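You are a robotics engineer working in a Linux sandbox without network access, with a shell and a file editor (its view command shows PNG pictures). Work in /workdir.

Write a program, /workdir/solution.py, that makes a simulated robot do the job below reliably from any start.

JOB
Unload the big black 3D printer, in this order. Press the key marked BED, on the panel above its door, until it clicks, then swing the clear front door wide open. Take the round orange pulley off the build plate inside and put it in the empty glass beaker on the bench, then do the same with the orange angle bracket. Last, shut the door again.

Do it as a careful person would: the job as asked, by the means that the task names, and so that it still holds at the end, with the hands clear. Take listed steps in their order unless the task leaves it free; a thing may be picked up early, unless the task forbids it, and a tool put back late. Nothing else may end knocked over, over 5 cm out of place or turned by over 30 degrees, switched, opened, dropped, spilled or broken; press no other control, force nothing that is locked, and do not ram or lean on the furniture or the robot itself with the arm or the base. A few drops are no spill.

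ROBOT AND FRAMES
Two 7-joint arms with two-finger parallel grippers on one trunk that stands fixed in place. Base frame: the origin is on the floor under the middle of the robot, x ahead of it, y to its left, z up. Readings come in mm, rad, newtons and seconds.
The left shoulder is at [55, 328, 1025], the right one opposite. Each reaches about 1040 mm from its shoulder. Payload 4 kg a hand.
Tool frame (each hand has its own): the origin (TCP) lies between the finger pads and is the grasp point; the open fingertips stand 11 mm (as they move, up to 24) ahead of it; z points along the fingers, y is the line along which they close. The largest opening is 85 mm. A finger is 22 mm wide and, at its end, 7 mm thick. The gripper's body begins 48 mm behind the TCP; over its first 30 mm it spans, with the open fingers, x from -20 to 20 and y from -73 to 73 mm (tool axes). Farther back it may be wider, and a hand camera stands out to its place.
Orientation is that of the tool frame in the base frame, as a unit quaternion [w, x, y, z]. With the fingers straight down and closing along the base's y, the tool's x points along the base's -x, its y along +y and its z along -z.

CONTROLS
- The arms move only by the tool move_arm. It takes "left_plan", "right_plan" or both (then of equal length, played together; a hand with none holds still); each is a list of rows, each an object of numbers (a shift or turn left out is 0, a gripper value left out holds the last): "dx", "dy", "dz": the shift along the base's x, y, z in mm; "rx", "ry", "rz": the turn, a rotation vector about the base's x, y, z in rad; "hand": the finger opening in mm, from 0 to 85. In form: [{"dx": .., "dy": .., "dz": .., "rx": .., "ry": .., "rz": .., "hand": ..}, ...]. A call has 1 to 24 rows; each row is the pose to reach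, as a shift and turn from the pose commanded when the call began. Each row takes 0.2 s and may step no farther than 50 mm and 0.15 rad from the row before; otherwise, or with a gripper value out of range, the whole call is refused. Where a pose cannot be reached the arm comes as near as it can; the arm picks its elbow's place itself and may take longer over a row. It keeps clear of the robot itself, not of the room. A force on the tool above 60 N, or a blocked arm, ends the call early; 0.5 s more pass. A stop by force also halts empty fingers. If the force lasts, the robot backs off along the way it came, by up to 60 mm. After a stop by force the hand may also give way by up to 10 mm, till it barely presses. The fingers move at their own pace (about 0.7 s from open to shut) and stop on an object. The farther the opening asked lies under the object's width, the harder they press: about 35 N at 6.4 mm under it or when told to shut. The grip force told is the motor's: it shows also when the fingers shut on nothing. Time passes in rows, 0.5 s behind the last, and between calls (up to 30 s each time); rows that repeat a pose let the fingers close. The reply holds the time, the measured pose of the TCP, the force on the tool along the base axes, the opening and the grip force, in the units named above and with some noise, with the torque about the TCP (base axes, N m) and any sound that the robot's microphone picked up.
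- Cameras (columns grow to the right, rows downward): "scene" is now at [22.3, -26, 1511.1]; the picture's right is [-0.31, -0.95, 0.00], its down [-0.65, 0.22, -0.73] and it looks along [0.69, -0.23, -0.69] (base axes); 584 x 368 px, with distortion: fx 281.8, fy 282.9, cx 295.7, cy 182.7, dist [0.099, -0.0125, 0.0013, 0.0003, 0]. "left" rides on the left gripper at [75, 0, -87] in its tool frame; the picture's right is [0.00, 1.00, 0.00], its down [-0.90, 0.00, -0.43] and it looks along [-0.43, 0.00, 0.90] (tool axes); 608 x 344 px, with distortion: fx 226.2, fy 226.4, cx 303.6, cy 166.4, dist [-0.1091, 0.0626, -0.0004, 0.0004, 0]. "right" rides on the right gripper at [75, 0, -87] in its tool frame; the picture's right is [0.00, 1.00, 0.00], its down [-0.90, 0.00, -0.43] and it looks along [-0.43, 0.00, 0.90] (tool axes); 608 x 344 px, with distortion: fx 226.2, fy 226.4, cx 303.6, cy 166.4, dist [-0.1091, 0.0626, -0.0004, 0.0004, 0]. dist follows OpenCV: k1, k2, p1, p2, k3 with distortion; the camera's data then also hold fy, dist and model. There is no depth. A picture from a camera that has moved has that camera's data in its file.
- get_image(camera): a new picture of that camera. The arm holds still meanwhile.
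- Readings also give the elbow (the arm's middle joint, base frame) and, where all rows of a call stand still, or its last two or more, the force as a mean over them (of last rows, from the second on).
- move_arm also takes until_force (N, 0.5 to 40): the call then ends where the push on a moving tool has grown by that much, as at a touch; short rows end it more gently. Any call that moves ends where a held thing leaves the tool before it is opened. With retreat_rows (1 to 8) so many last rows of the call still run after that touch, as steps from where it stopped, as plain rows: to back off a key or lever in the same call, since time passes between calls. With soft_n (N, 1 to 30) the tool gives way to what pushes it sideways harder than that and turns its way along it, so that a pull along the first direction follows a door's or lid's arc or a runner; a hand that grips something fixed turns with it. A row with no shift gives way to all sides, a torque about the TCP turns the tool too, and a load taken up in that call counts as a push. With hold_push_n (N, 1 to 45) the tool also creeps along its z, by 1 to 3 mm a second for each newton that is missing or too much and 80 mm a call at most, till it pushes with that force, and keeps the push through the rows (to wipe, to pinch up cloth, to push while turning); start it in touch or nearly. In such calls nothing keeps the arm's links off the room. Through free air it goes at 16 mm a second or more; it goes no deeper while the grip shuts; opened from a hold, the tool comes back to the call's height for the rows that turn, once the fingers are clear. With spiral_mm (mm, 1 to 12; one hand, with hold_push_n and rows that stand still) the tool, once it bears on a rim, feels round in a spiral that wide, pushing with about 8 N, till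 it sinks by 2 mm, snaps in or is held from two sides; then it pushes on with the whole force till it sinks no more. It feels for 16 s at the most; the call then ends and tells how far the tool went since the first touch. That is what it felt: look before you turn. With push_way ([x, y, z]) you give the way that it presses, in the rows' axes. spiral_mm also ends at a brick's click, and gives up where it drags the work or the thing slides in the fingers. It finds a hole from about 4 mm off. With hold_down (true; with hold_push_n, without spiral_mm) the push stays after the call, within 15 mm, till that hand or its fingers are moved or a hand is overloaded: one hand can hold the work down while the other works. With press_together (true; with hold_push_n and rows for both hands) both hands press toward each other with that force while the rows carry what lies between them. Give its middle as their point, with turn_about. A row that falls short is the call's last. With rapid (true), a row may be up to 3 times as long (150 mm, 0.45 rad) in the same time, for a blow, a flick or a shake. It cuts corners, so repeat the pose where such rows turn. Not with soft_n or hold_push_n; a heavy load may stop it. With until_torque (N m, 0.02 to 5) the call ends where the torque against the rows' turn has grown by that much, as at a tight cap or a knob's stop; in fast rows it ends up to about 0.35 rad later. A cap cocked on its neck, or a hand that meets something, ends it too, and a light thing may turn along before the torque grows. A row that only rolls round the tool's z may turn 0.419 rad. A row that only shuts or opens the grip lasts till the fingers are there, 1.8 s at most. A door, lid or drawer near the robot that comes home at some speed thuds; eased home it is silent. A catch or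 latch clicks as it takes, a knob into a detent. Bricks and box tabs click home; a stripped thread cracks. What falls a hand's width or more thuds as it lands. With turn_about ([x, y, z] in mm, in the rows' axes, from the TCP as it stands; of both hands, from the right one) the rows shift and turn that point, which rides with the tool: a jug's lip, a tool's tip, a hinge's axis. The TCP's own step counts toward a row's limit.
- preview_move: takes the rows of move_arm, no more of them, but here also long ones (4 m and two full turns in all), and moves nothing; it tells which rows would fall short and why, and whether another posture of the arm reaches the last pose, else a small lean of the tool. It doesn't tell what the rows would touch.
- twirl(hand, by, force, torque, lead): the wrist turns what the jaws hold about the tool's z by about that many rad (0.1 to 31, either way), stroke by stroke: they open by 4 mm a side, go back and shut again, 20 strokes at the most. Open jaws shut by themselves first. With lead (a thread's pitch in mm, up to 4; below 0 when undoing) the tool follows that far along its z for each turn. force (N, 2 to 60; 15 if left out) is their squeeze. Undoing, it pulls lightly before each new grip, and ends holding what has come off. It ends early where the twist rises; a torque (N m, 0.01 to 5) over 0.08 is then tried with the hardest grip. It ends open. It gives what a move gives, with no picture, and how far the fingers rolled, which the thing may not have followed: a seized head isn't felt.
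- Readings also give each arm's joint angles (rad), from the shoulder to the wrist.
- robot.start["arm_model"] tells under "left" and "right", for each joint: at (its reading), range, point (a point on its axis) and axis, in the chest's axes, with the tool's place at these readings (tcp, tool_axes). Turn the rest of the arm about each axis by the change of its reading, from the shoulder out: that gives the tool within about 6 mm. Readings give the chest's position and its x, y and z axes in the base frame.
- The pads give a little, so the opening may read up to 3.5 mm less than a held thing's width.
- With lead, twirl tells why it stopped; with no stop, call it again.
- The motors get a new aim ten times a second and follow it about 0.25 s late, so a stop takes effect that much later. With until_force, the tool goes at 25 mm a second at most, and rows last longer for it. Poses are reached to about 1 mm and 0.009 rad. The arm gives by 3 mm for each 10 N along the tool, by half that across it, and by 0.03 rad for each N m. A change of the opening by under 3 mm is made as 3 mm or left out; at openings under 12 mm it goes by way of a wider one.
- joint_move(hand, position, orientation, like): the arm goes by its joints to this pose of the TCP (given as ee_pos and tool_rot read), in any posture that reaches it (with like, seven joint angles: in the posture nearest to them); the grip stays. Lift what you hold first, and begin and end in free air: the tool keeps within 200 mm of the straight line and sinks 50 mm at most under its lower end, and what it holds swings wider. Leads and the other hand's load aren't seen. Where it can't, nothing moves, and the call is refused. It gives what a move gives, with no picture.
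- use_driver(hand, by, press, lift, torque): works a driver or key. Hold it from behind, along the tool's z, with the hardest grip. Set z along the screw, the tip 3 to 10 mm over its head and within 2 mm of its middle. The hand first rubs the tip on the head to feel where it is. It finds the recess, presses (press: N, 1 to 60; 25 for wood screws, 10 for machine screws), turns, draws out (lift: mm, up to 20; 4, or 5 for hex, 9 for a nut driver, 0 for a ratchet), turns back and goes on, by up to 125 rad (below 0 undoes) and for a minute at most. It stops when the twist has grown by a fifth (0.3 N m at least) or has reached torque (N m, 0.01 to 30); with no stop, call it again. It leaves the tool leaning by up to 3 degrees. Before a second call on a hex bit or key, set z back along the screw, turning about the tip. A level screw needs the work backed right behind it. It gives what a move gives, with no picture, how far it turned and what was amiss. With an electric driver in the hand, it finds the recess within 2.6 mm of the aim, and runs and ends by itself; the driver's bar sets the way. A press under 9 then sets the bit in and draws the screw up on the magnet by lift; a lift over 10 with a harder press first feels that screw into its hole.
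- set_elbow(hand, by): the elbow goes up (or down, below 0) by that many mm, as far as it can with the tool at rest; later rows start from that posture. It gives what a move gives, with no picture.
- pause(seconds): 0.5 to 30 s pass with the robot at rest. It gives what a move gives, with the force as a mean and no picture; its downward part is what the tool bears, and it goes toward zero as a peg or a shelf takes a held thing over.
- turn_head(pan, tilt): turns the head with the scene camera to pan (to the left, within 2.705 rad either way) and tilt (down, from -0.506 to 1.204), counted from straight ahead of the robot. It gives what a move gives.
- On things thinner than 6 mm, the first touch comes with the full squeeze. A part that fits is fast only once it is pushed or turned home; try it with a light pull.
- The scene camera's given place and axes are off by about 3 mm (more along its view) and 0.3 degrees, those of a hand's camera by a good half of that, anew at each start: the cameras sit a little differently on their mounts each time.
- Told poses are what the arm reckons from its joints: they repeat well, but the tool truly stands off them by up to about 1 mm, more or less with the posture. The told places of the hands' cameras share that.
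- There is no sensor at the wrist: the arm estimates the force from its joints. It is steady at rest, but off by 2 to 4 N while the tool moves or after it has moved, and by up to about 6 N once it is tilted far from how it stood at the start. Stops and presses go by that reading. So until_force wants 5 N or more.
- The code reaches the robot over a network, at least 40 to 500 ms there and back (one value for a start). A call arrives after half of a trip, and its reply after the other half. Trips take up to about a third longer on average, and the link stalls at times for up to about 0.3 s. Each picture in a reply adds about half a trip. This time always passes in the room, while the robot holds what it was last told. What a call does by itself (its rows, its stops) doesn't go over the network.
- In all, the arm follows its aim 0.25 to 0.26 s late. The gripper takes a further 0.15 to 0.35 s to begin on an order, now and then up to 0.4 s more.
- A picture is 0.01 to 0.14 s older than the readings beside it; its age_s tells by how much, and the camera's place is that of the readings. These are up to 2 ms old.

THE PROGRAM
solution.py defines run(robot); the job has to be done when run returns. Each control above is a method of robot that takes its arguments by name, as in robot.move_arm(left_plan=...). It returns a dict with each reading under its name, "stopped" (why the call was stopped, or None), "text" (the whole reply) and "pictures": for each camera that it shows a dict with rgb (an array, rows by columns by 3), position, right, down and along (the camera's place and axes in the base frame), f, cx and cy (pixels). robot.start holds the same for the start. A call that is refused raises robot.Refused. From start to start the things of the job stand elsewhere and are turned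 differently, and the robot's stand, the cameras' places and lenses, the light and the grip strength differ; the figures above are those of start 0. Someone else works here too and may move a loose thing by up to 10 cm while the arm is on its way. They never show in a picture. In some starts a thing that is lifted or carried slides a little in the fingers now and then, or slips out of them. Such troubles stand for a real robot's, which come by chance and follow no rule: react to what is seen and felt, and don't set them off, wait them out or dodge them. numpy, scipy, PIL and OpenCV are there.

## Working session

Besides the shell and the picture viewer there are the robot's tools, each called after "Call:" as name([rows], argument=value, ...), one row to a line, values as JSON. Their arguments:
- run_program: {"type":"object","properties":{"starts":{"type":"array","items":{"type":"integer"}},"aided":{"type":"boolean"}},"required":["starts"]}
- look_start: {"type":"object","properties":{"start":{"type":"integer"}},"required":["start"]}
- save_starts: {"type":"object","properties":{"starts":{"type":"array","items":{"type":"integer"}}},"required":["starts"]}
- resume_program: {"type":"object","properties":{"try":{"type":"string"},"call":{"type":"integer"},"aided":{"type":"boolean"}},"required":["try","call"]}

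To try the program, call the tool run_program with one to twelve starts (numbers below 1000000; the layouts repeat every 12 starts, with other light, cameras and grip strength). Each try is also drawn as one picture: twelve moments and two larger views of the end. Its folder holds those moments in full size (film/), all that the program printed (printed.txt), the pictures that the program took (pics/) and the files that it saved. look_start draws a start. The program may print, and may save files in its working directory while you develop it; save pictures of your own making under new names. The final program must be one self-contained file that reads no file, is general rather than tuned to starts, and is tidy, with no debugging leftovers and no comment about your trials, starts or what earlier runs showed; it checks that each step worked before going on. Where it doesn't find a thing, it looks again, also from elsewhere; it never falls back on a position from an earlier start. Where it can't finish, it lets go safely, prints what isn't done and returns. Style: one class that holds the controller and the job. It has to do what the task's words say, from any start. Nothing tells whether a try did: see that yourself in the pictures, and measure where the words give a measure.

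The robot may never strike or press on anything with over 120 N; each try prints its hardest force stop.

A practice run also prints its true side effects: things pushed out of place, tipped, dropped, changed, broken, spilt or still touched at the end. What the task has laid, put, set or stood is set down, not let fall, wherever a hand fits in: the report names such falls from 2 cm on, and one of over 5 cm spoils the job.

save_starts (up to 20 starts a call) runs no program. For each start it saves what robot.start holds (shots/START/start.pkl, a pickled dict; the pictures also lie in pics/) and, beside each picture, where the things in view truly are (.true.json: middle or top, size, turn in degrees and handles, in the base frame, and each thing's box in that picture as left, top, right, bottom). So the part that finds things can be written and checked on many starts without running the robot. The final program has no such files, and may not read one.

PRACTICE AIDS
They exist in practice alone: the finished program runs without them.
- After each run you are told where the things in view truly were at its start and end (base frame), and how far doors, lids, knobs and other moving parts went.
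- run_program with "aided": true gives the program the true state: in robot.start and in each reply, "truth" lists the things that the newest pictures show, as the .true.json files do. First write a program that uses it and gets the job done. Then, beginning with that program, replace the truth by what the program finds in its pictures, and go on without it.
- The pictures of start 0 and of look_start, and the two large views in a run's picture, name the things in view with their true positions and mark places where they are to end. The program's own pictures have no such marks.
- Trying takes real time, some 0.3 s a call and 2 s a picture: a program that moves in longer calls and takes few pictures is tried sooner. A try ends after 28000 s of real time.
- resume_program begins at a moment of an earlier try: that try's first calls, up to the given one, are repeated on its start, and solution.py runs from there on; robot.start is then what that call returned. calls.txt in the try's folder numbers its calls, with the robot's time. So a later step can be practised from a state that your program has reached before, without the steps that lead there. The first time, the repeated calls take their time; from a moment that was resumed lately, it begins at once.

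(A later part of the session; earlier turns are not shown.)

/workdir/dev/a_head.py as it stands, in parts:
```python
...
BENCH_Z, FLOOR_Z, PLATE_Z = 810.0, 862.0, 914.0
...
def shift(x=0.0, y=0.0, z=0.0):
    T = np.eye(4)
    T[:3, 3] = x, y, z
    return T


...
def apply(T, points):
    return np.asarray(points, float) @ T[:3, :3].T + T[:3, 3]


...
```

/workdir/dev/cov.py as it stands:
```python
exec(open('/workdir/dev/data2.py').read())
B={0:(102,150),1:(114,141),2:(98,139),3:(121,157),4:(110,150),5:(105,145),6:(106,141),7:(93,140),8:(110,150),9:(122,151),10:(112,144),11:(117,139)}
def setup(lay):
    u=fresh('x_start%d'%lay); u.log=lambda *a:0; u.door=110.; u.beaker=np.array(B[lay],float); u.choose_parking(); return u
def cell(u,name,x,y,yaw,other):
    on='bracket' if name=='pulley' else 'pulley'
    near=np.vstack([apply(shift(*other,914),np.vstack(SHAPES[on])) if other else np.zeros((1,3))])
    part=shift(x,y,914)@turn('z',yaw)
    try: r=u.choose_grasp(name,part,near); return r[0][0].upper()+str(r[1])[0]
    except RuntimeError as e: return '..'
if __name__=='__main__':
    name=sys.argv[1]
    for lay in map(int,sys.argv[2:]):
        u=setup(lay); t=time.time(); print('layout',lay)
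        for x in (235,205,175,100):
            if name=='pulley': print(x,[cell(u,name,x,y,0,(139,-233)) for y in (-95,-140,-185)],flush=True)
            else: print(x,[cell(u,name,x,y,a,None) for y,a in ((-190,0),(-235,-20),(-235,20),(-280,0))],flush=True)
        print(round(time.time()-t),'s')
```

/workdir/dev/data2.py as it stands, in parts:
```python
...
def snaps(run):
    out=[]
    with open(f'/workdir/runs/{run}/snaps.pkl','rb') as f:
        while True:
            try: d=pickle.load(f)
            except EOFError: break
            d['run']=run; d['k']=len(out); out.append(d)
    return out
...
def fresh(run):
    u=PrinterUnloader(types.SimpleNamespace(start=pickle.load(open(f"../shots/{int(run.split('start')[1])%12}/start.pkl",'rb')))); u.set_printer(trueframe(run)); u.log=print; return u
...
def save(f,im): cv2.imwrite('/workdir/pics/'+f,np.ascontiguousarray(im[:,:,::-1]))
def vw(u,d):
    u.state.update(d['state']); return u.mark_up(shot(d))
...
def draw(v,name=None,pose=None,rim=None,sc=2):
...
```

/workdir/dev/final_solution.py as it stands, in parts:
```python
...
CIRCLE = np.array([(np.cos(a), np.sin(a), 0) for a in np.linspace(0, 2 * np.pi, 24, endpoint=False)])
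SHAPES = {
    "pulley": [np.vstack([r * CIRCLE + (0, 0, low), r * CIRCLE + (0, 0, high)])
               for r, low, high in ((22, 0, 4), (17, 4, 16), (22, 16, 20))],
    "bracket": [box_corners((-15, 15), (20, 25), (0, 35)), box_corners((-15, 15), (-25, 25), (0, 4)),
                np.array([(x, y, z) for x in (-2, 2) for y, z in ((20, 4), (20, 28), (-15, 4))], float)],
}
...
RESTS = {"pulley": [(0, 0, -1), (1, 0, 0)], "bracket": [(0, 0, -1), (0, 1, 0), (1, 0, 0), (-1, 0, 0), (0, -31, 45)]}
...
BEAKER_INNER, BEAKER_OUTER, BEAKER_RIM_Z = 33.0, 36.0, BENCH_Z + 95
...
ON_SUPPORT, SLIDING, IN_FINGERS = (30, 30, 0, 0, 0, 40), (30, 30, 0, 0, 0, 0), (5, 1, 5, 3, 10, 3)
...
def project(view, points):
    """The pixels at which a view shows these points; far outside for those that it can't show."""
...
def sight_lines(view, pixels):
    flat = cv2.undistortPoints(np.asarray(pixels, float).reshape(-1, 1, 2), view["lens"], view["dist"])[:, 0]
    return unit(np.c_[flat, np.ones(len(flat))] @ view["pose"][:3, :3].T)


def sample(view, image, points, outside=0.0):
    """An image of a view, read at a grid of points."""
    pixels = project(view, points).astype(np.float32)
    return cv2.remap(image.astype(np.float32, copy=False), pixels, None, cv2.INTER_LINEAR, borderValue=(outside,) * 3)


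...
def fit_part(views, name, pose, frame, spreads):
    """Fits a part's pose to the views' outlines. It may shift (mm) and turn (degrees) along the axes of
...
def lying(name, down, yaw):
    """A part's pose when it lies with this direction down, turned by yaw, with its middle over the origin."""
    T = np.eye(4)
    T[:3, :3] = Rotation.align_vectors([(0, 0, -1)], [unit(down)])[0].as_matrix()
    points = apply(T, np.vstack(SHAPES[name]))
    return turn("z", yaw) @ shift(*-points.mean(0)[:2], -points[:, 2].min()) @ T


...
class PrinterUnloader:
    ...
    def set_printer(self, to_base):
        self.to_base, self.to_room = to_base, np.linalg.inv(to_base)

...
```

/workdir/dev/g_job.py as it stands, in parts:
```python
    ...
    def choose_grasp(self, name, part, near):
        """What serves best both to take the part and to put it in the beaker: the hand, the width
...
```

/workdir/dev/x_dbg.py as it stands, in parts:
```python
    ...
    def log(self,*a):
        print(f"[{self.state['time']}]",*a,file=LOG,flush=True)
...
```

```bash
cd /workdir/runs/048_start167; ls pics | grep png | tail -10 | tr '\n' ' '; python3 -c "
from PIL import Image
import glob
n=sorted(glob.glob('pics/*.png'))[-8:]
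im=Image.new('RGB',(1216,688))
for i,k in enumerate(n[::2]): im.paste(Image.open(k),((i%2)*608,(i//2)*344))
im.save('/workdir/dev/m.png')"; cd /workdir/dev; cat data2.py mock.py; grep LAY= x_dbg.py; cat x_dbg.py | sed -n 7,12p
```

```text
195_left.png 200_left.png 225_left.png 227_left.png 232_left.png 234_left.png 237_left.png 239_left.png 246_left.png 248_left.png import pickle,time,types,sys,glob,os
os.chdir('/workdir/dev')
exec(''.join(open(f).read() for f in('a_head.py','b_parts.py','c_plan.py','d_move.py','e_see.py','g_job.py','x_dbg.py')))
def snaps(run):
    out=[]
    with open(f'/workdir/runs/{run}/snaps.pkl','rb') as f:
        while True:
            try: d=pickle.load(f)
            except EOFError: break
            d['run']=run; d['k']=len(out); out.append(d)
    return out
def runs(pat='015_*'): return sorted(p.split('/')[-2] for p in glob.glob(f'/workdir/runs/{pat}/snaps.pkl'))
def shot(d):
    p=dict(d['p']); p['rgb']=cv2.imdecode(p['rgb'],1); return PrinterUnloader.as_shot(p,d['cam'])
def trueframe(run):
    (x,y),yaw=LAY[int(run.split('start')[1])%12]; return shift(x,y)@turn('z',yaw)
def fresh(run):
    u=PrinterUnloader(types.SimpleNamespace(start=pickle.load(open(f"../shots/{int(run.split('start')[1])%12}/start.pkl",'rb')))); u.set_printer(trueframe(run)); u.log=print; return u
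def perr(u,run):
    D=np.linalg.inv(trueframe(run))@u.to_base; return np.r_[(apply(D,PANEL_MIDDLE)-PANEL_MIDDLE)[:2],np.degrees(np.arctan2(D[1,0],D[0,0]))].round(2)
def save(f,im): cv2.imwrite('/workdir/pics/'+f,np.ascontiguousarray(im[:,:,::-1]))
def vw(u,d):
    u.state.update(d['state']); return u.mark_up(shot(d))
def truepose(u,d,name):
    t=d['known']['printed '+name]; return u.to_room@shift(*t['centre'])@turn('z',t['yaw']+90)@shift(z=-t['size'][2]/2)
def draw(v,name=None,pose=None,rim=None,sc=2):
    im=(255*v['rgb']).astype('uint8'); im[v['hidden']]//=2; im=cv2.resize(im,None,fx=sc,fy=sc)
    for o in v['outlines']:
        p=((o+.5)*sc).astype(int); im[p[:,1],p[:,0]]=(0,255,0)
    if pose is not None:
        for pc in SHAPES[name]: cv2.polylines(im,[cv2.convexHull(((project(v,apply(pose,pc))+.5)*sc).astype('int32'))],True,(0,0,255),1)
    if rim is not None:
        for p in project(v,RIM_RADIUS*CIRCLE+(*rim,BEAKER_RIM_Z)): cv2.circle(im,tuple(((p+.5)*sc).astype(int).tolist()),1,(255,0,0),-1)
    return im
__name__='x'; exec(open('/workdir/dev/cov.py').read())
fit_part=lambda v,n,p,*a:(p,1.0)
EXTRA=[((581,143),0),((731,93),0),((781,143),0),((631,43),0),((581,-157),0),((531,-107),0),((481,-207),0),((681,243),0),((531,143),0),((631,-57),0),
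((451,229),45),((557,193),45),((522,300),45),((380,300),45),((557,123),45),((416,194),45),((593,87),45),((451,370),45),((640,-100),-20),((560,200),22)]
_r=np.random.default_rng(1)
for k,e in enumerate(EXTRA): LAY[12+k]=e; B[12+k]=(108+_r.uniform(-15,15),148+_r.uniform(-12,12))
class Mock(PrinterUnloader):
    def __init__(s,lay,seed=0,quiet=False):
        super().__init__(types.SimpleNamespace(start=pickle.load(open(f'../shots/{lay if lay<12 else 4}/start.pkl','rb')),Refused=KeyError)); s.lay=lay; s.rng=np.random.default_rng(seed); s.n=0; s.state['stopped']=None
        s.true={'pulley':shift(139,-143,914),'bracket':shift(139,-233,914)}; s.b=np.array(B[lay],float); s.sw=[]; s.notes=[]; s.w=8; s.fitq=0; s.maxsw=0
    def log(s,*a):
        t=' '.join(map(str,a)).strip()
        if any(k in t for k in('STR','no route','BEGIN','NO STROKE',"[('",'None')) and 'approach' not in t: s.notes.append(t[:60])
        if t.startswith('place 0'): s.notes.append(str(s.info))
    def show(s,*a): pass
    def tell(s,*a): pass
    def perr(s,*a): pass
    def setq(s,h,q):
        s.state[h+'_joint angles']=q; T=s.to_base@s.chain(h,q)[2][0]; s.state[h+'_ee_pos']=T[:3,3]; s.state[h+'_tool_rot']=np.roll(Rotation.from_matrix(T[:3,:3]).as_quat(),1)
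    def hop(s,h,q):
        s.heard=''; s.n+=1; s.setq(h,q); s.aimed[h]=s.to_base@s.tool(h); s.sw.append(s.swivel(h,q)[0])
    def move(s,h,poses,gap=None,**o):
        s.heard='click' if o.get('until_force') else ''
        if o.get('until_force') and s.door==0 and o['speed']==2: return 'touch'
        for g in poses:
            a=s.tool(h)
            for T in line(a,g,int(np.linalg.norm(a[:3,3]-g[:3,3])/15)+1):
                q,ok=s.solve(h,T,s.joints(h),10); s.setq(h,q[0]); s.maxsw=max(s.maxsw,s.swivel(h,q)[0])
                if not ok[0]: s.notes.append('!! unreachable')
        s.aimed[h]=s.to_base@s.tool(h)
        if gap is not None: s.state[h+'_finger_gap']=max(gap,s.w)
    def find_printer(s): s.set_printer(shift(*LAY[s.lay][0])@turn('z',LAY[s.lay][1])); s.choose_parking()
    def snap(s,h): return {'camera':h}
    look=snap
    def survey(s,shots): s.sightings+=[(x,0) for x in shots]; return bool(shots)
    def find_beaker(s,c=0): assert s.look_at(None,(130,170,BEAKER_RIM_Z),SIGHTS_FROM_ABOVE,[(260,-4),(260,4)]); s.beaker=s.b
    def find_part(s,n):
        if not s.look_at(None,(170,-188,PLATE_Z),PLATE_SIGHTS,[(330,-4),(330,4)]): s.notes.append('NO PLATE VIEW')
        return s.true[n],(apply(s.true['bracket'],np.vstack(SHAPES['bracket'])) if n=='pulley' else np.zeros((1,3)))
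    def choose_grasp(s,*a): r=super().choose_grasp(*a); s.w=r[1]; s.notes.append(r[0]); return r
    def held_pose(s,n,h,v,i): return i
    def follow_beaker(s,v): return True
    def landed(s,h,poses,e): s.move(h,poses[::-1]); s.w=8; return True
for arg in sys.argv[1:]:
    lay,seed=(list(map(int,arg.split(':')))+[0])[:2]
    t=time.time(); u=Mock(lay,seed); u.work()
    print('==',arg,LAY[lay],u.n,'hops',round(time.time()-t),'s','sw>55:',(np.array(u.sw)>55).sum(),'max',round(max(u.sw)),round(u.maxsw),'|'.join(u.notes).replace("'",'').replace(' ',''),flush=True)
LAY={0:((531,-207),0),1:((731,143),0),2:((681,93),0),3:((631,143),0),4:((631,143),0),5:((681,93),0),6:((522,158),45),7:((581,93),0),8:((631,143),0),9:((486,264),45),10:((486,194),45),11:((416,264),45)}
    def keep(self,picture,cam):
        import sys,pickle
        o={t['name']:t for t in self.state.get('truth',[])}; self.known.update(o); self.seen=o
        p=dict(picture); p['rgb']=cv2.imencode('.png',p['rgb'])[1]; f=sys._getframe(2); tag=[]
        while f.f_code.co_name!='run': tag.append(f.f_code.co_name); f=f.f_back
        with open('snaps.pkl','ab') as w: pickle.dump(dict(p=p,cam=cam,tag=tag,known=dict(self.known),seen=list(o),state={k:v for k,v in self.state.items() if k not in('pictures','text','truth')},to_base=self.to_base,door=self.door,load=dict(self.load),mounts=dict(self.mounts),beaker=self.beaker),w)
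```

View /workdir/dev/m.png

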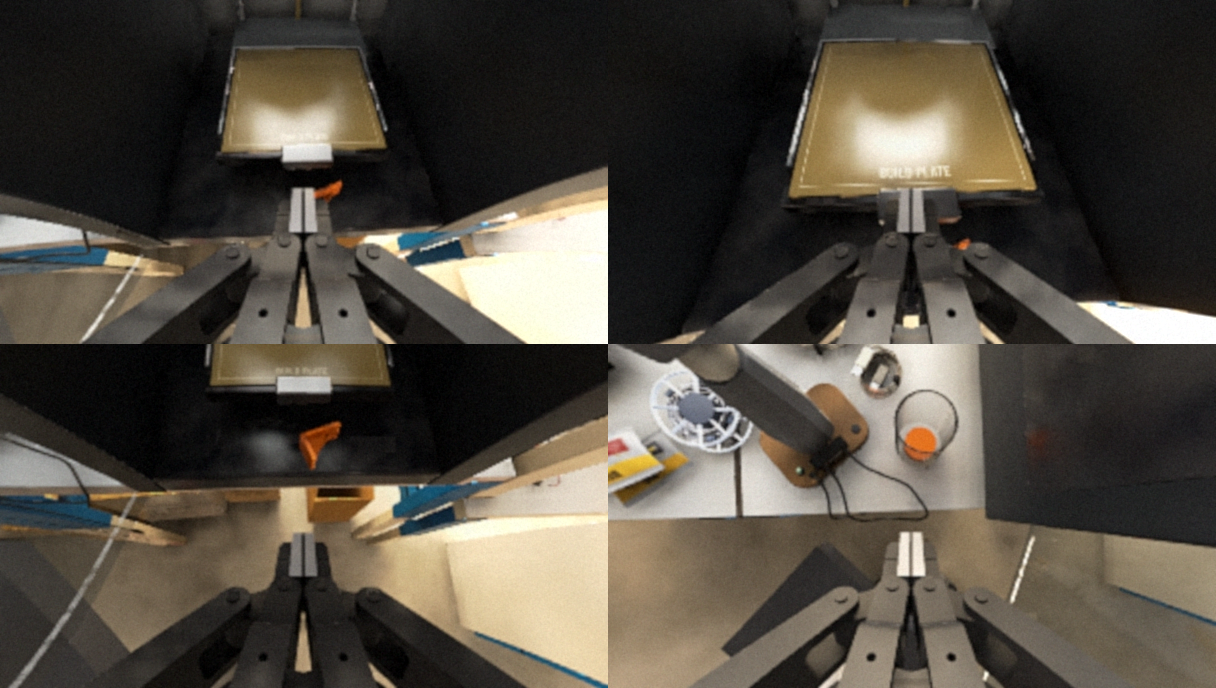

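```bash
cd /workdir/dev; cat > r1.py <<'E'
exec(open('data2.py').read())
run='048_start167'; S=snaps(run); u=fresh(run)
def setup(d):
    u.set_printer(d['to_base']); u.mounts=d['mounts']; u.door=d['door']; u.beaker=d['beaker']; return vw(u,d)
V=[setup(d) for d in S[-4:-2]]
t=S[-3]['known']['printed bracket']; print(t, apply(u.to_room,t['centre']))
name='bracket'
best=(0,None)
for down in RESTS[name]:
    res=[]
    for view in V:
        for pixels in view['outlines']:
            z=FLOOR_Z
            eye, ray = view["pose"][:3, 3], sight_lines(view, pixels.mean(0))[0]
            x, y, _ = eye + ray * (z + 12 - eye[2]) / min(ray[2], -0.01)
            if not(0<x<110 and -376<y<0): continue
            for yaw in range(0,360,20):
                p,m=fit_part(V,name,shift(x,y,z)@lying(name,down,yaw),np.eye(4),ON_SUPPORT); res.append((m,yaw,p))
    res.sort(key=lambda r:-r[0]); print(down,[(round(m,2),y) for m,y,_ in res[:5]])
    if res and res[0][0]>best[0]: best=(res[0][0],res[0][2])
print(best)
ims=[draw(v,name,best[1],sc=6) for v in V]
c=[(project(v,best[1][:3,3])*6).astype(int) for v in V]
save('a.png',np.hstack([im[y-250:y+200,x-300:x+300] for im,(x,y) in zip(ims,c)]))
E
python3 r1.py 2>&1 | cut -c1-400
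```

```text
{'name': 'printed bracket', 'centre': [592.0, 140.0, 877.0], 'size': [50.0, 30.0, 35.0], 'yaw': -25.0, 'tilt': 90, 'foot_top_z': [862.0, 892.0]} [  35.47 -213.14  877.  ]
(0, 0, -1) [(np.float64(0.81), 20), (np.float64(0.81), 40), (np.float64(0.81), 20), (np.float64(0.81), 0), (np.float64(0.81), 40)]
(0, 1, 0) [(np.float64(0.76), 340), (np.float64(0.76), 320), (np.float64(0.76), 340), (np.float64(0.76), 280), (np.float64(0.76), 280)]
(1, 0, 0) [(np.float64(0.79), 300), (np.float64(0.79), 300), (np.float64(0.79), 320), (np.float64(0.79), 320), (np.float64(0.77), 280)]
(-1, 0, 0) [(np.float64(0.89), 340), (np.float64(0.89), 340), (np.float64(0.89), 0), (np.float64(0.89), 0), (np.float64(0.89), 320)]
(0, -31, 45) [(np.float64(0.86), 280), (np.float64(0.86), 260), (np.float64(0.86), 260), (np.float64(0.86), 240), (np.float64(0.86), 240)]
(np.float64(0.8900889276373147), array([[   0.  ,   -0.36,   -0.93,   53.96],
       [   0.  ,    0.93,   -0.36, -205.61],
       [   1.  ,    0.  ,    0.  ,  877.  ],
       [   0.  ,    0.  ,    0.  ,    1.  ]]))
```

View /workdir/pics/a.png

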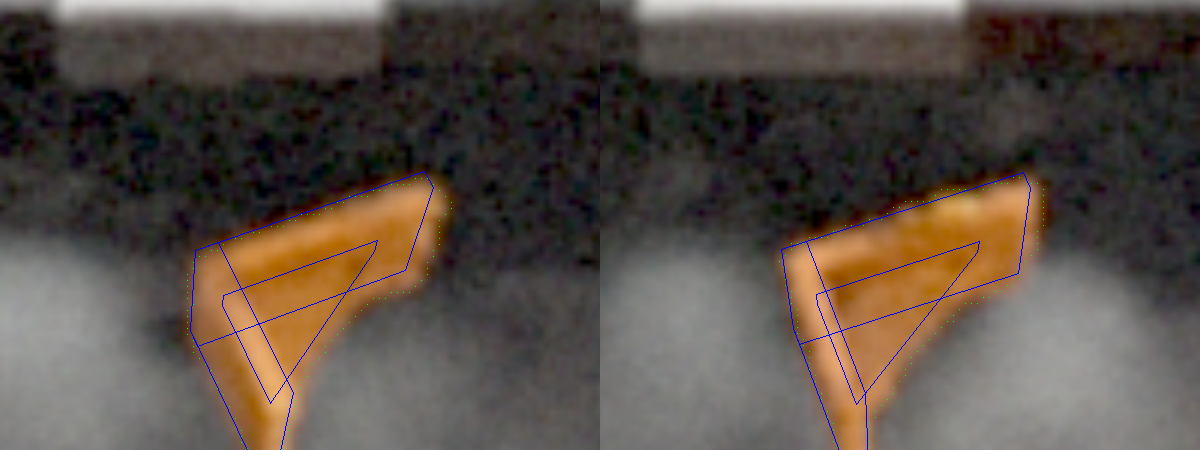

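```bash
cd /workdir/runs; python3 - <<'E'
import glob,re,numpy as np
for d in sorted(glob.glob('0[2-4]*_start*')):
    try: L=open(d+'/log.txt').read().splitlines()
    except: continue
    out=[];w=None
    for l in L:
        m=re.search(r'gripped.*gap ([\d.]+) gf ([\d.]+)',l)
        if m: w=m.group(1); t0=float(l[1:l.index(']')])
        m=re.match(r'\[([\d.]+)\]\s+in hand ([\d.]+) \[(.*?)\] \[(.*?)\]',l)
        if m:
            a=np.array(m.group(3).split(),float); r=np.array(m.group(4).split(),float)
            if np.linalg.norm(a)>6 or np.linalg.norm(r)>12: out.append(f"w{w} +{float(m.group(1))-t0:.0f}s d{a.round().astype(int).tolist()} r{r[1]:.0f}")
        if 'LOST' in l or 'left the tool' in l or 'SET BACK' in l or 'NOT HELD' in l: out.append(f"w{w} "+re.sub(r'\s+',' ',l)[:60])
    if out and (d[:3] in('023','045','046','048')): print(d,' | '.join(out)[:420])
E
```

```text
023_start120 w4.8 +50s d[-6, 1, -1] r-14 | w4.8 +54s d[-4, 1, 6] r4
023_start121 w4.9 +5s d[4, 1, -6] r0 | w4.9 +41s d[-9, 0, 8] r-4
023_start122 w4.8 +32s d[-6, 1, 5] r-6
023_start123 w5.1 +33s d[-9, 0, 0] r-14
023_start124 w43.6 [289.5] HOP STOPPED thud left P[ 36.7 423.1 1273.1] F[-0.8 - | w43.6 [290.9] LOST LOAD left [ 37.26 421.1 1274.1 ]
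023_start125 w5.1 [292.4] MOVE STOPPED None left P[ 60.7 -211. 967. ] F[1.8 2. | w5.1 [293.9] LOST LOAD left [ 60.87 -210.86 967.1 ] | w5.1 [293.9] NOT HELD left P[ 60.9 -210.9 967.1] F[1.7 2.1 2. ] g | w5.1 [325.0] MOVE STOPPED None thud left P[ 12.8 -217. 974.5] F[1 | w5.1 [325.6] MOVE STOPPED None left P[ 12.8 -217. 974.4] F[1.6 1. | w5.1 [325.6] LOST LOAD left [ 12.78 -217.05 974.4 ] | w5.1 [325.6] NOT HELD left P[ 12.8 -217.
023_start126 w43.6 +33s d[-4, -1, 4] r-5 | w4.8 +4s d[3, -1, -6] r-2 | w4.8 +30s d[-3, 1, 8] r3
023_start127 w4.8 +37s d[-9, -1, 12] r-6
023_start128 w43.5 +28s d[-4, 3, 4] r6 | w4.9 +32s d[-8, 1, 2] r-8
023_start129 w4.8 [270.1] MOVE STOPPED None left P[ 71.3 -211.1 972.8] F[ 2.6  | w4.8 [271.5] LOST LOAD left [ 71.56 -211.15 972.9 ] | w4.8 [271.5] NOT HELD left P[ 71.6 -211.1 972.9] F[2.5 0.1 0.2] g | w5.3 +4s d[4, 0, -6] r7 | w5.3 +24s d[-8, -1, 4] r-10
023_start130 w4.9 +4s d[3, 1, -6] r2 | w4.9 +20s d[-4, 0, 6] r-2
023_start131 w43.6 +30s d[-9, 0, 9] r6
045_start132 w4.8 +35s d[-4, 0, 6] r-0
045_start134 w42.8 +29s d[-5, 1, -8] r0 | w5.2 +31s d[-11, 0, 2] r-7
045_start136 w4.8 +32s d[-8, 0, 5] r-8
045_start139 w5.1 +40s d[-5, 0, 7] r-3
045_start143 w43.2 +35s d[-17, -1, 14] r-37 | w43.2 +42s d[-13, 0, 4] r-27
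046_start145 w4.8 +39s d[-4, 0, 8] r-2
046_start146 w4.8 +38s d[-6, 0, 6] r-7
046_start148 w4.8 +31s d[-6, 1, 6] r-2
046_start149 w4.8 +30s d[-7, 0, 7] r-3
046_start150 w4.7 +35s d[-6, 1, 8] r-5
046_start151 w4.7 +47s d[-4, 0, 6] r-2
046_start152 w4.8 +28s d[-4, 0, 6] r-2
048_start167 w5.3 [323.1] MOVE STOPPED None left P[ 45.1 -211. 984.8] F[ 3.5 2 | w5.3 [350.1] LOST LOAD left [171.2 137.7 989.4]
```

```bash
cd /workdir/dev; nproc; free -g | head -2; cat cov.py | cut -c1-220; grep -h gripped ../runs/0{23,45,46}_*/log.txt | grep -o 'gf [0-9.]*' | awk '{printf "%d ",$2}' | cut -c1-300; echo; for s in 023_start124 023_start125 023_start129 045_start143; do grep gripped ../runs/$s/log.txt | grep -o 'gf [0-9.]*' | tr '\n' ' '; echo $s; done; ls ../pics | wc -l
```

```text
2
               total        used        free      shared  buff/cache   available
Mem:               3           0           3           0           0           3
exec(open('/workdir/dev/data2.py').read())
B={0:(102,150),1:(114,141),2:(98,139),3:(121,157),4:(110,150),5:(105,145),6:(106,141),7:(93,140),8:(110,150),9:(122,151),10:(112,144),11:(117,139)}
def setup(lay):
    u=fresh('x_start%d'%lay); u.log=lambda *a:0; u.door=110.; u.beaker=np.array(B[lay],float); u.choose_parking(); return u
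def cell(u,name,x,y,yaw,other):
    on='bracket' if name=='pulley' else 'pulley'
    near=np.vstack([apply(shift(*other,914),np.vstack(SHAPES[on])) if other else np.zeros((1,3))])
    part=shift(x,y,914)@turn('z',yaw)
    try: r=u.choose_grasp(name,part,near); return r[0][0].upper()+str(r[1])[0]
    except RuntimeError as e: return '..'
if __name__=='__main__':
    name=sys.argv[1]
    for lay in map(int,sys.argv[2:]):
        u=setup(lay); t=time.time(); print('layout',lay)
        for x in (235,205,175,100):
            if name=='pulley': print(x,[cell(u,name,x,y,0,(139,-233)) for y in (-95,-140,-185)],flush=True)
            else: print(x,[cell(u,name,x,y,a,None) for y,a in ((-190,0),(-235,-20),(-235,20),(-280,0))],flush=True)
        print(round(time.time()-t),'s')
25 23 20 18 35 33 25 23 38 26 23 23 27 25 25 24 40 39 42 40 39 42 40 28 26 36 34 37 34 26 24 20 19 38 35 24 22 43 41 39 37 28 26 35 32 25 19 17 37 35 39 37 39 35 26 24 30 28 43 40 38 35 42 40 30 28 36 34 22 20 24 22 

gf 38.4 023_start124
gf 26.6 gf 23.0 gf 23.7 023_start125
gf 42.4 gf 40.1 gf 39.9 023_start129
gf 19.7 gf 17.9 045_start143
14
```

```bash
cd /workdir/dev; cat > r2.py <<'E'
exec(open('data2.py').read())
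run='048_start167'; S=snaps(run); u=fresh(run)
def setup(d):
    u.set_printer(d['to_base']); u.mounts=d['mounts']; u.door=d['door']; u.beaker=d['beaker']; return vw(u,d)
v=setup(S[-1])
X,Y=np.meshgrid(np.arange(420,-30,-.6),np.arange(640,0,-.6),indexing='ij')
im=(255*sample(v,v['rgb'],np.dstack([X,Y,0*X+815]))).astype('uint8')
for x in range(0,420,50): cv2.putText(im,str(x),(0,int((420-x)/.6)),0,.5,(255,0,0),1); im[int((420-x)/.6),::4]=(0,0,255)
for y in range(50,640,50): cv2.putText(im,str(y),(int((640-y)/.6),12),0,.5,(255,0,0),1); im[::4,int((640-y)/.6)]=(0,0,255)
save('a.png',im)
for n,t in S[-1]['known'].items():
    if 'key' not in n: print(n,apply(u.to_room,t['centre']).round(),t.get('size'),t.get('yaw'))
E
python3 r2.py 2>&1 | cut -c1-200
```

```text
printer door [-180.   60. 1013.] None None
printed pulley [113. 138. 824.] [44.0, 44.0, 20.0] -35.0
lab beaker [115. 138. 857.] [75.0, 71.0, 95.0] 62.0
printed bracket [  35. -213.  877.] [50.0, 30.0, 35.0] -25.0
display hand [131. 288. 983.] [156.0, 151.0, 347.0] -45.0
display hand lead [ 38. 197. 805.] None None
tied lead hank [325. 281. 824.] [161.0, 141.0, 29.0] -45.0
light string reel [160. 429. 831.] [98.0, 98.0, 32.0] -45.0
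build plate [ 186. -187.  918.] [208.0, 235.0, 16.0] -45.0
three-d printer [ 267. -192. 1060.] [542.0, 539.0, 500.0] -45.0
fan pouch [ 88. 535. 836.] [95.0, 60.0, 14.0] -15.0
dial pouch [ 88. 517. 822.] [100.0, 60.0, 14.0] -7.0
beeper pouch [ 84. 609. 822.] [60.0, 40.0, 14.0] 15.0
lamp pouch [ 23. 654. 823.] [90.0, 60.0, 15.0] -3.0
timer pouch [211. 571. 836.] [100.0, 60.0, 14.0] -3.0
black usb cable [ 16. 272. 679.] None None
bed carriage [ 273. -189.  897.] None None
printer gantry [ 322. -185. 1241.] None None
printer lid [ 294. -186. 1308.] None None
print head [ 321. -308. 1233.] None None
display hand light button [136. 228. 827.] None None
small usb plug [ 71. 288. 832.] [11.0, 11.0, 11.0] -45.0
full filament reel [ 484. -179. 1205.] [160.0, 160.0, 46.0] -45.0
```

View /workdir/pics/a.png

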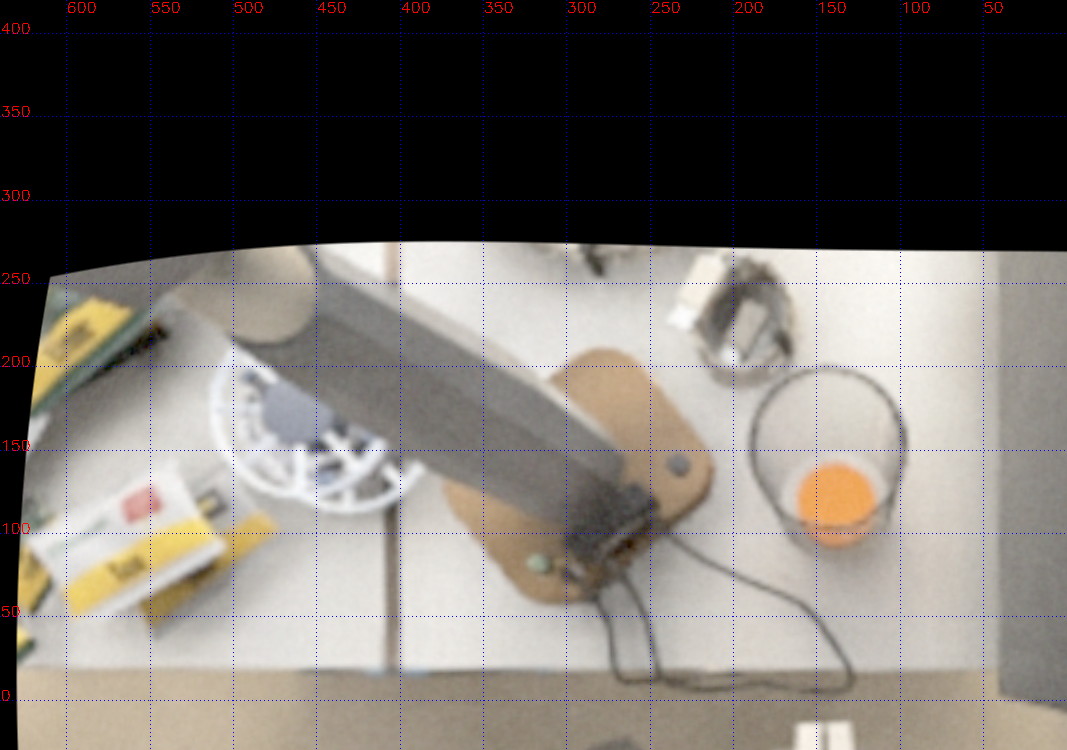

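```bash
cd /workdir/dev; tail -12 ../runs/023_start124/log.txt | sed 's/  */ /g' | cut -c1-200; cat > drop.py <<'E'
__name__='x'; exec(open('/workdir/dev/cov.py').read())
def cases(where,n,beaker,seed):
    r=np.random.default_rng(seed); out=[]
    while len(out)<n:
        name='bracket' if r.random()<.75 else 'pulley'
        k=r.choice(5,p=[.2,.15,.25,.25,.15]) if name=='bracket' else int(r.random()<.25)
        x,y,z={'F':(r.uniform(18,50),r.uniform(-260,-130),FLOOR_Z),'P':(r.uniform(90,170),r.uniform(-260,-130),PLATE_Z),'B':(r.uniform(35,230),r.uniform(70,240),BENCH_Z)}[where]
        T=shift(x,y,z)@lying(name,RESTS[name][k],r.uniform(0,360)); P=apply(T,np.vstack(SHAPES[name]))
        P=np.vstack([P,P.mean(0)])
        if where=='B' and (np.linalg.norm(P[:,:2]-beaker,axis=1).min()<40 or np.linalg.norm(P[:,:2]-(132,292),axis=1).min()<68 or np.linalg.norm(P[:,:2]-(225,195),axis=1).min()<30 or P[:,1].min()<44): continue
        out.append((name,k,T))
    return out
where=sys.argv[1]; n=int(sys.argv[2]); tot=[]
for lay in map(int,sys.argv[3:]):
    u=setup(lay); t=time.time(); res=[]
    calls=[]; pp=u.place_paths
    u.place_paths=lambda *a,**k:(calls.append(1),pp(*a,**k))[1]
    for name,k,T in cases(where,n,u.beaker,lay):
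        near=np.vstack([BEAKER_OUTER*CIRCLE+(*u.beaker,z) for z in np.linspace(BENCH_Z,BEAKER_RIM_Z,6)]); calls.clear()
        try: r=u.choose_grasp(name,T,near); s=r[0][0].upper()+str(r[1])
        except RuntimeError: s='noPLACE' if calls else 'noPICK'
        res.append(f'{name[0]}{k}:{s}'); tot.append(s if 'no' in s else 'ok')
    print(where,lay,round(time.time()-t),'s',' '.join(res),flush=True)
import collections; print(where,dict(collections.Counter(tot)))
E
export OMP_NUM_THREADS=1 OPENBLAS_NUM_THREADS=1; (timeout 560 python3 drop.py F 10 0 1 2 3 6 7 9 10 11 > F.txt 2>&1; timeout 200 python3 drop.py P 6 0 1 3 6 11 > P.txt 2>&1) & timeout 560 python3 drop.py B 10 0 1 2 3 6 7 9 10 11 > B.txt 2>&1; wait; cat F.txt B.txt P.txt | cut -c1-200
```

```text
[258.7] approach 1 0.99 [-0.09 0.32] 0.0 None 
[261.8] approach 2 0.98 [-0.08 -0.43] 0.0 None 
[264.8] gripped left P[ 126.1 -141.6 939. ] F[-0.3 -1.1 0.2] gap 43.6 gf 38.4 stop None
[269.1] in hand 0.99 [ 1.84 1.38 -3.24] [-0.2 2.8 -0.6] 43.6 
[289.5] HOP STOPPED thud left P[ 36.7 423.1 1273.1] F[-0.8 -1.3 0.1] gap 2.9 gf 2.1 stop stopped (left hand): the held thing left the tool; the commanded pose is now the measured 
[289.5] BEGIN failed left 1890 0.4588977241670512
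[290.9] LOST LOAD left [ 37.26 421.1 1274.1 ]
[290.9] NO STROKE left 1
[305.9] parts [0.8, np.float64(0.984451219512195)] {'pulley': None, 'bracket': (array([ 142.53, -233.28, 914. ]), array([ 1. , -0.06, 0. ]), array([0., 0., 1.]))}
[312.1] parts [0.8, np.float64(0.9899566069889396)] {'pulley': None, 'bracket': (array([ 140.66, -232.93, 914. ]), array([1. , 0.03, 0. ]), array([0., 0., 1.]))}
[319.0] parts [0.8, np.float64(0.996984318455971)] {'pulley': None, 'bracket': (array([ 139.62, -232.94, 914. ]), array([ 1. , -0.04, 0. ]), array([0., 0., 1.]))}
[332.0] parts [0.8, 0.8] {'pulley': None, 'bracket': None}
Still running in the background as job /tmp/bash_jobs.1000/b180341a49f9 (pid 9392).
```

```bash
cd /workdir/dev; cat F.txt B.txt P.txt | cut -c1-200; grep -h 'truly, at the end' -r ../runs/023_start124 2>/dev/null | head -1 | cut -c1-300
```

```text
F 0 30 s b1:noPICK p0:R44 b2:R50 p0:R44 b4:R30 p1:noPICK b0:R5 b1:noPICK b4:R30 b2:R35
F 1 50 s b4:noPICK b3:L50 b1:noPICK b0:L5 b2:noPLACE b2:L35 b0:L5 b3:L50 p0:L44 b3:L35
F 2 54 s b1:L30 b2:L35 b0:L5 b0:L5 b2:L35 b2:noPLACE b4:noPICK b0:L5 p0:L44 b4:noPICK
F 3 62 s b1:L30 b2:L35 b1:noPICK p1:noPICK b3:L50 p0:L44 p0:L44 b4:noPICK p0:L44 b2:L50
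F 6 58 s b1:R30 b0:R30 p0:R44 p1:noPICK p0:R44 p1:noPICK b1:noPICK b3:R50 p0:R44 p0:R44
F 7 76 s b4:L30 b1:L30 b4:noPICK p0:L44 b0:L30 b0:L5 b0:L30 b2:L35 p0:L44 p0:L44
F 9 40 s p0:L44 b2:L35 b3:L35 b4:noPICK b4:noPICK p0:L44 p1:L20 b3:L50 b3:L50 b3:L35
F 10 51 s p1:noPICK p0:L44 b4:R30 b1:L30 b1:noPICK b2:R35 p0:L44 p0:L44 b2:R35 b3:R50
F 11 60 s b2:L50 b2:L50 p0:L44 p0:L44 b1:noPICK b1:noPICK p0:L44 b3:L35 b0:L30 p0:L44
F {'noPICK': 20, 'ok': 68, 'noPLACE': 2}
B 0 18 s b1:noPICK p0:L44 b2:noPICK p0:noPICK b4:noPICK p1:noPICK b4:noPICK b2:noPICK b3:noPICK b4:L30
B 1 7 s b4:noPICK b2:noPICK b0:noPICK b3:noPICK b0:L5 p1:noPICK b3:noPICK p1:noPICK b2:noPICK b1:noPICK
B 2 8 s b1:noPICK b2:noPICK p0:noPICK b4:noPICK p0:noPICK b2:noPICK p0:noPICK b3:L35 b1:noPICK b2:noPICK
B 3 29 s b1:noPICK b2:noPICK p1:noPICK p0:L44 p0:L44 p0:L44 b2:noPICK b1:noPICK b3:noPICK b0:L5
B 6 16 s b1:noPICK b0:L5 p0:L44 p0:R44 p1:noPICK p0:noPICK b4:R30 b4:noPICK p1:noPICK b3:noPICK
B 7 15 s b4:L30 b0:noPICK b0:noPICK p0:noPICK b2:L50 b2:noPICK b4:L30 b3:noPICK p0:L44 b0:noPICK
B 9 6 s b4:noPICK b4:noPICK p0:noPICK p1:noPICK b3:noPICK b3:noPICK b0:noPICK p0:noPICK b1:noPICK b2:noPICK
B 10 6 s p0:L44 b1:noPICK b3:L50 b2:noPICK b4:noPICK p1:noPICK b2:noPICK b2:noPICK b3:noPICK b3:noPICK
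B 11 10 s b2:noPICK b2:L50 p0:L44 b1:noPICK p0:noPICK b3:noPICK p0:noPICK b0:noPICK b3:L35 b2:noPICK
B {'noPICK': 69, 'ok': 21}
P 0 16 s b1:noPICK p0:R44 b2:R50 p0:R44 b4:noPICK p1:noPICK
P 1 8 s b4:noPICK b3:noPICK b1:noPICK b0:L5 b2:noPLACE b2:L35
P 3 18 s b1:L30 b2:noPICK b1:noPICK p1:noPICK b3:noPICK p0:L44
P 6 25 s b1:noPICK b0:R30 p0:R44 p1:noPICK p0:R44 p1:noPICK
P 11 31 s b2:L50 b2:L50 p0:L44 p0:L44 b1:noPICK b1:noPICK
P {'noPICK': 15, 'ok': 14, 'noPLACE': 1}
```

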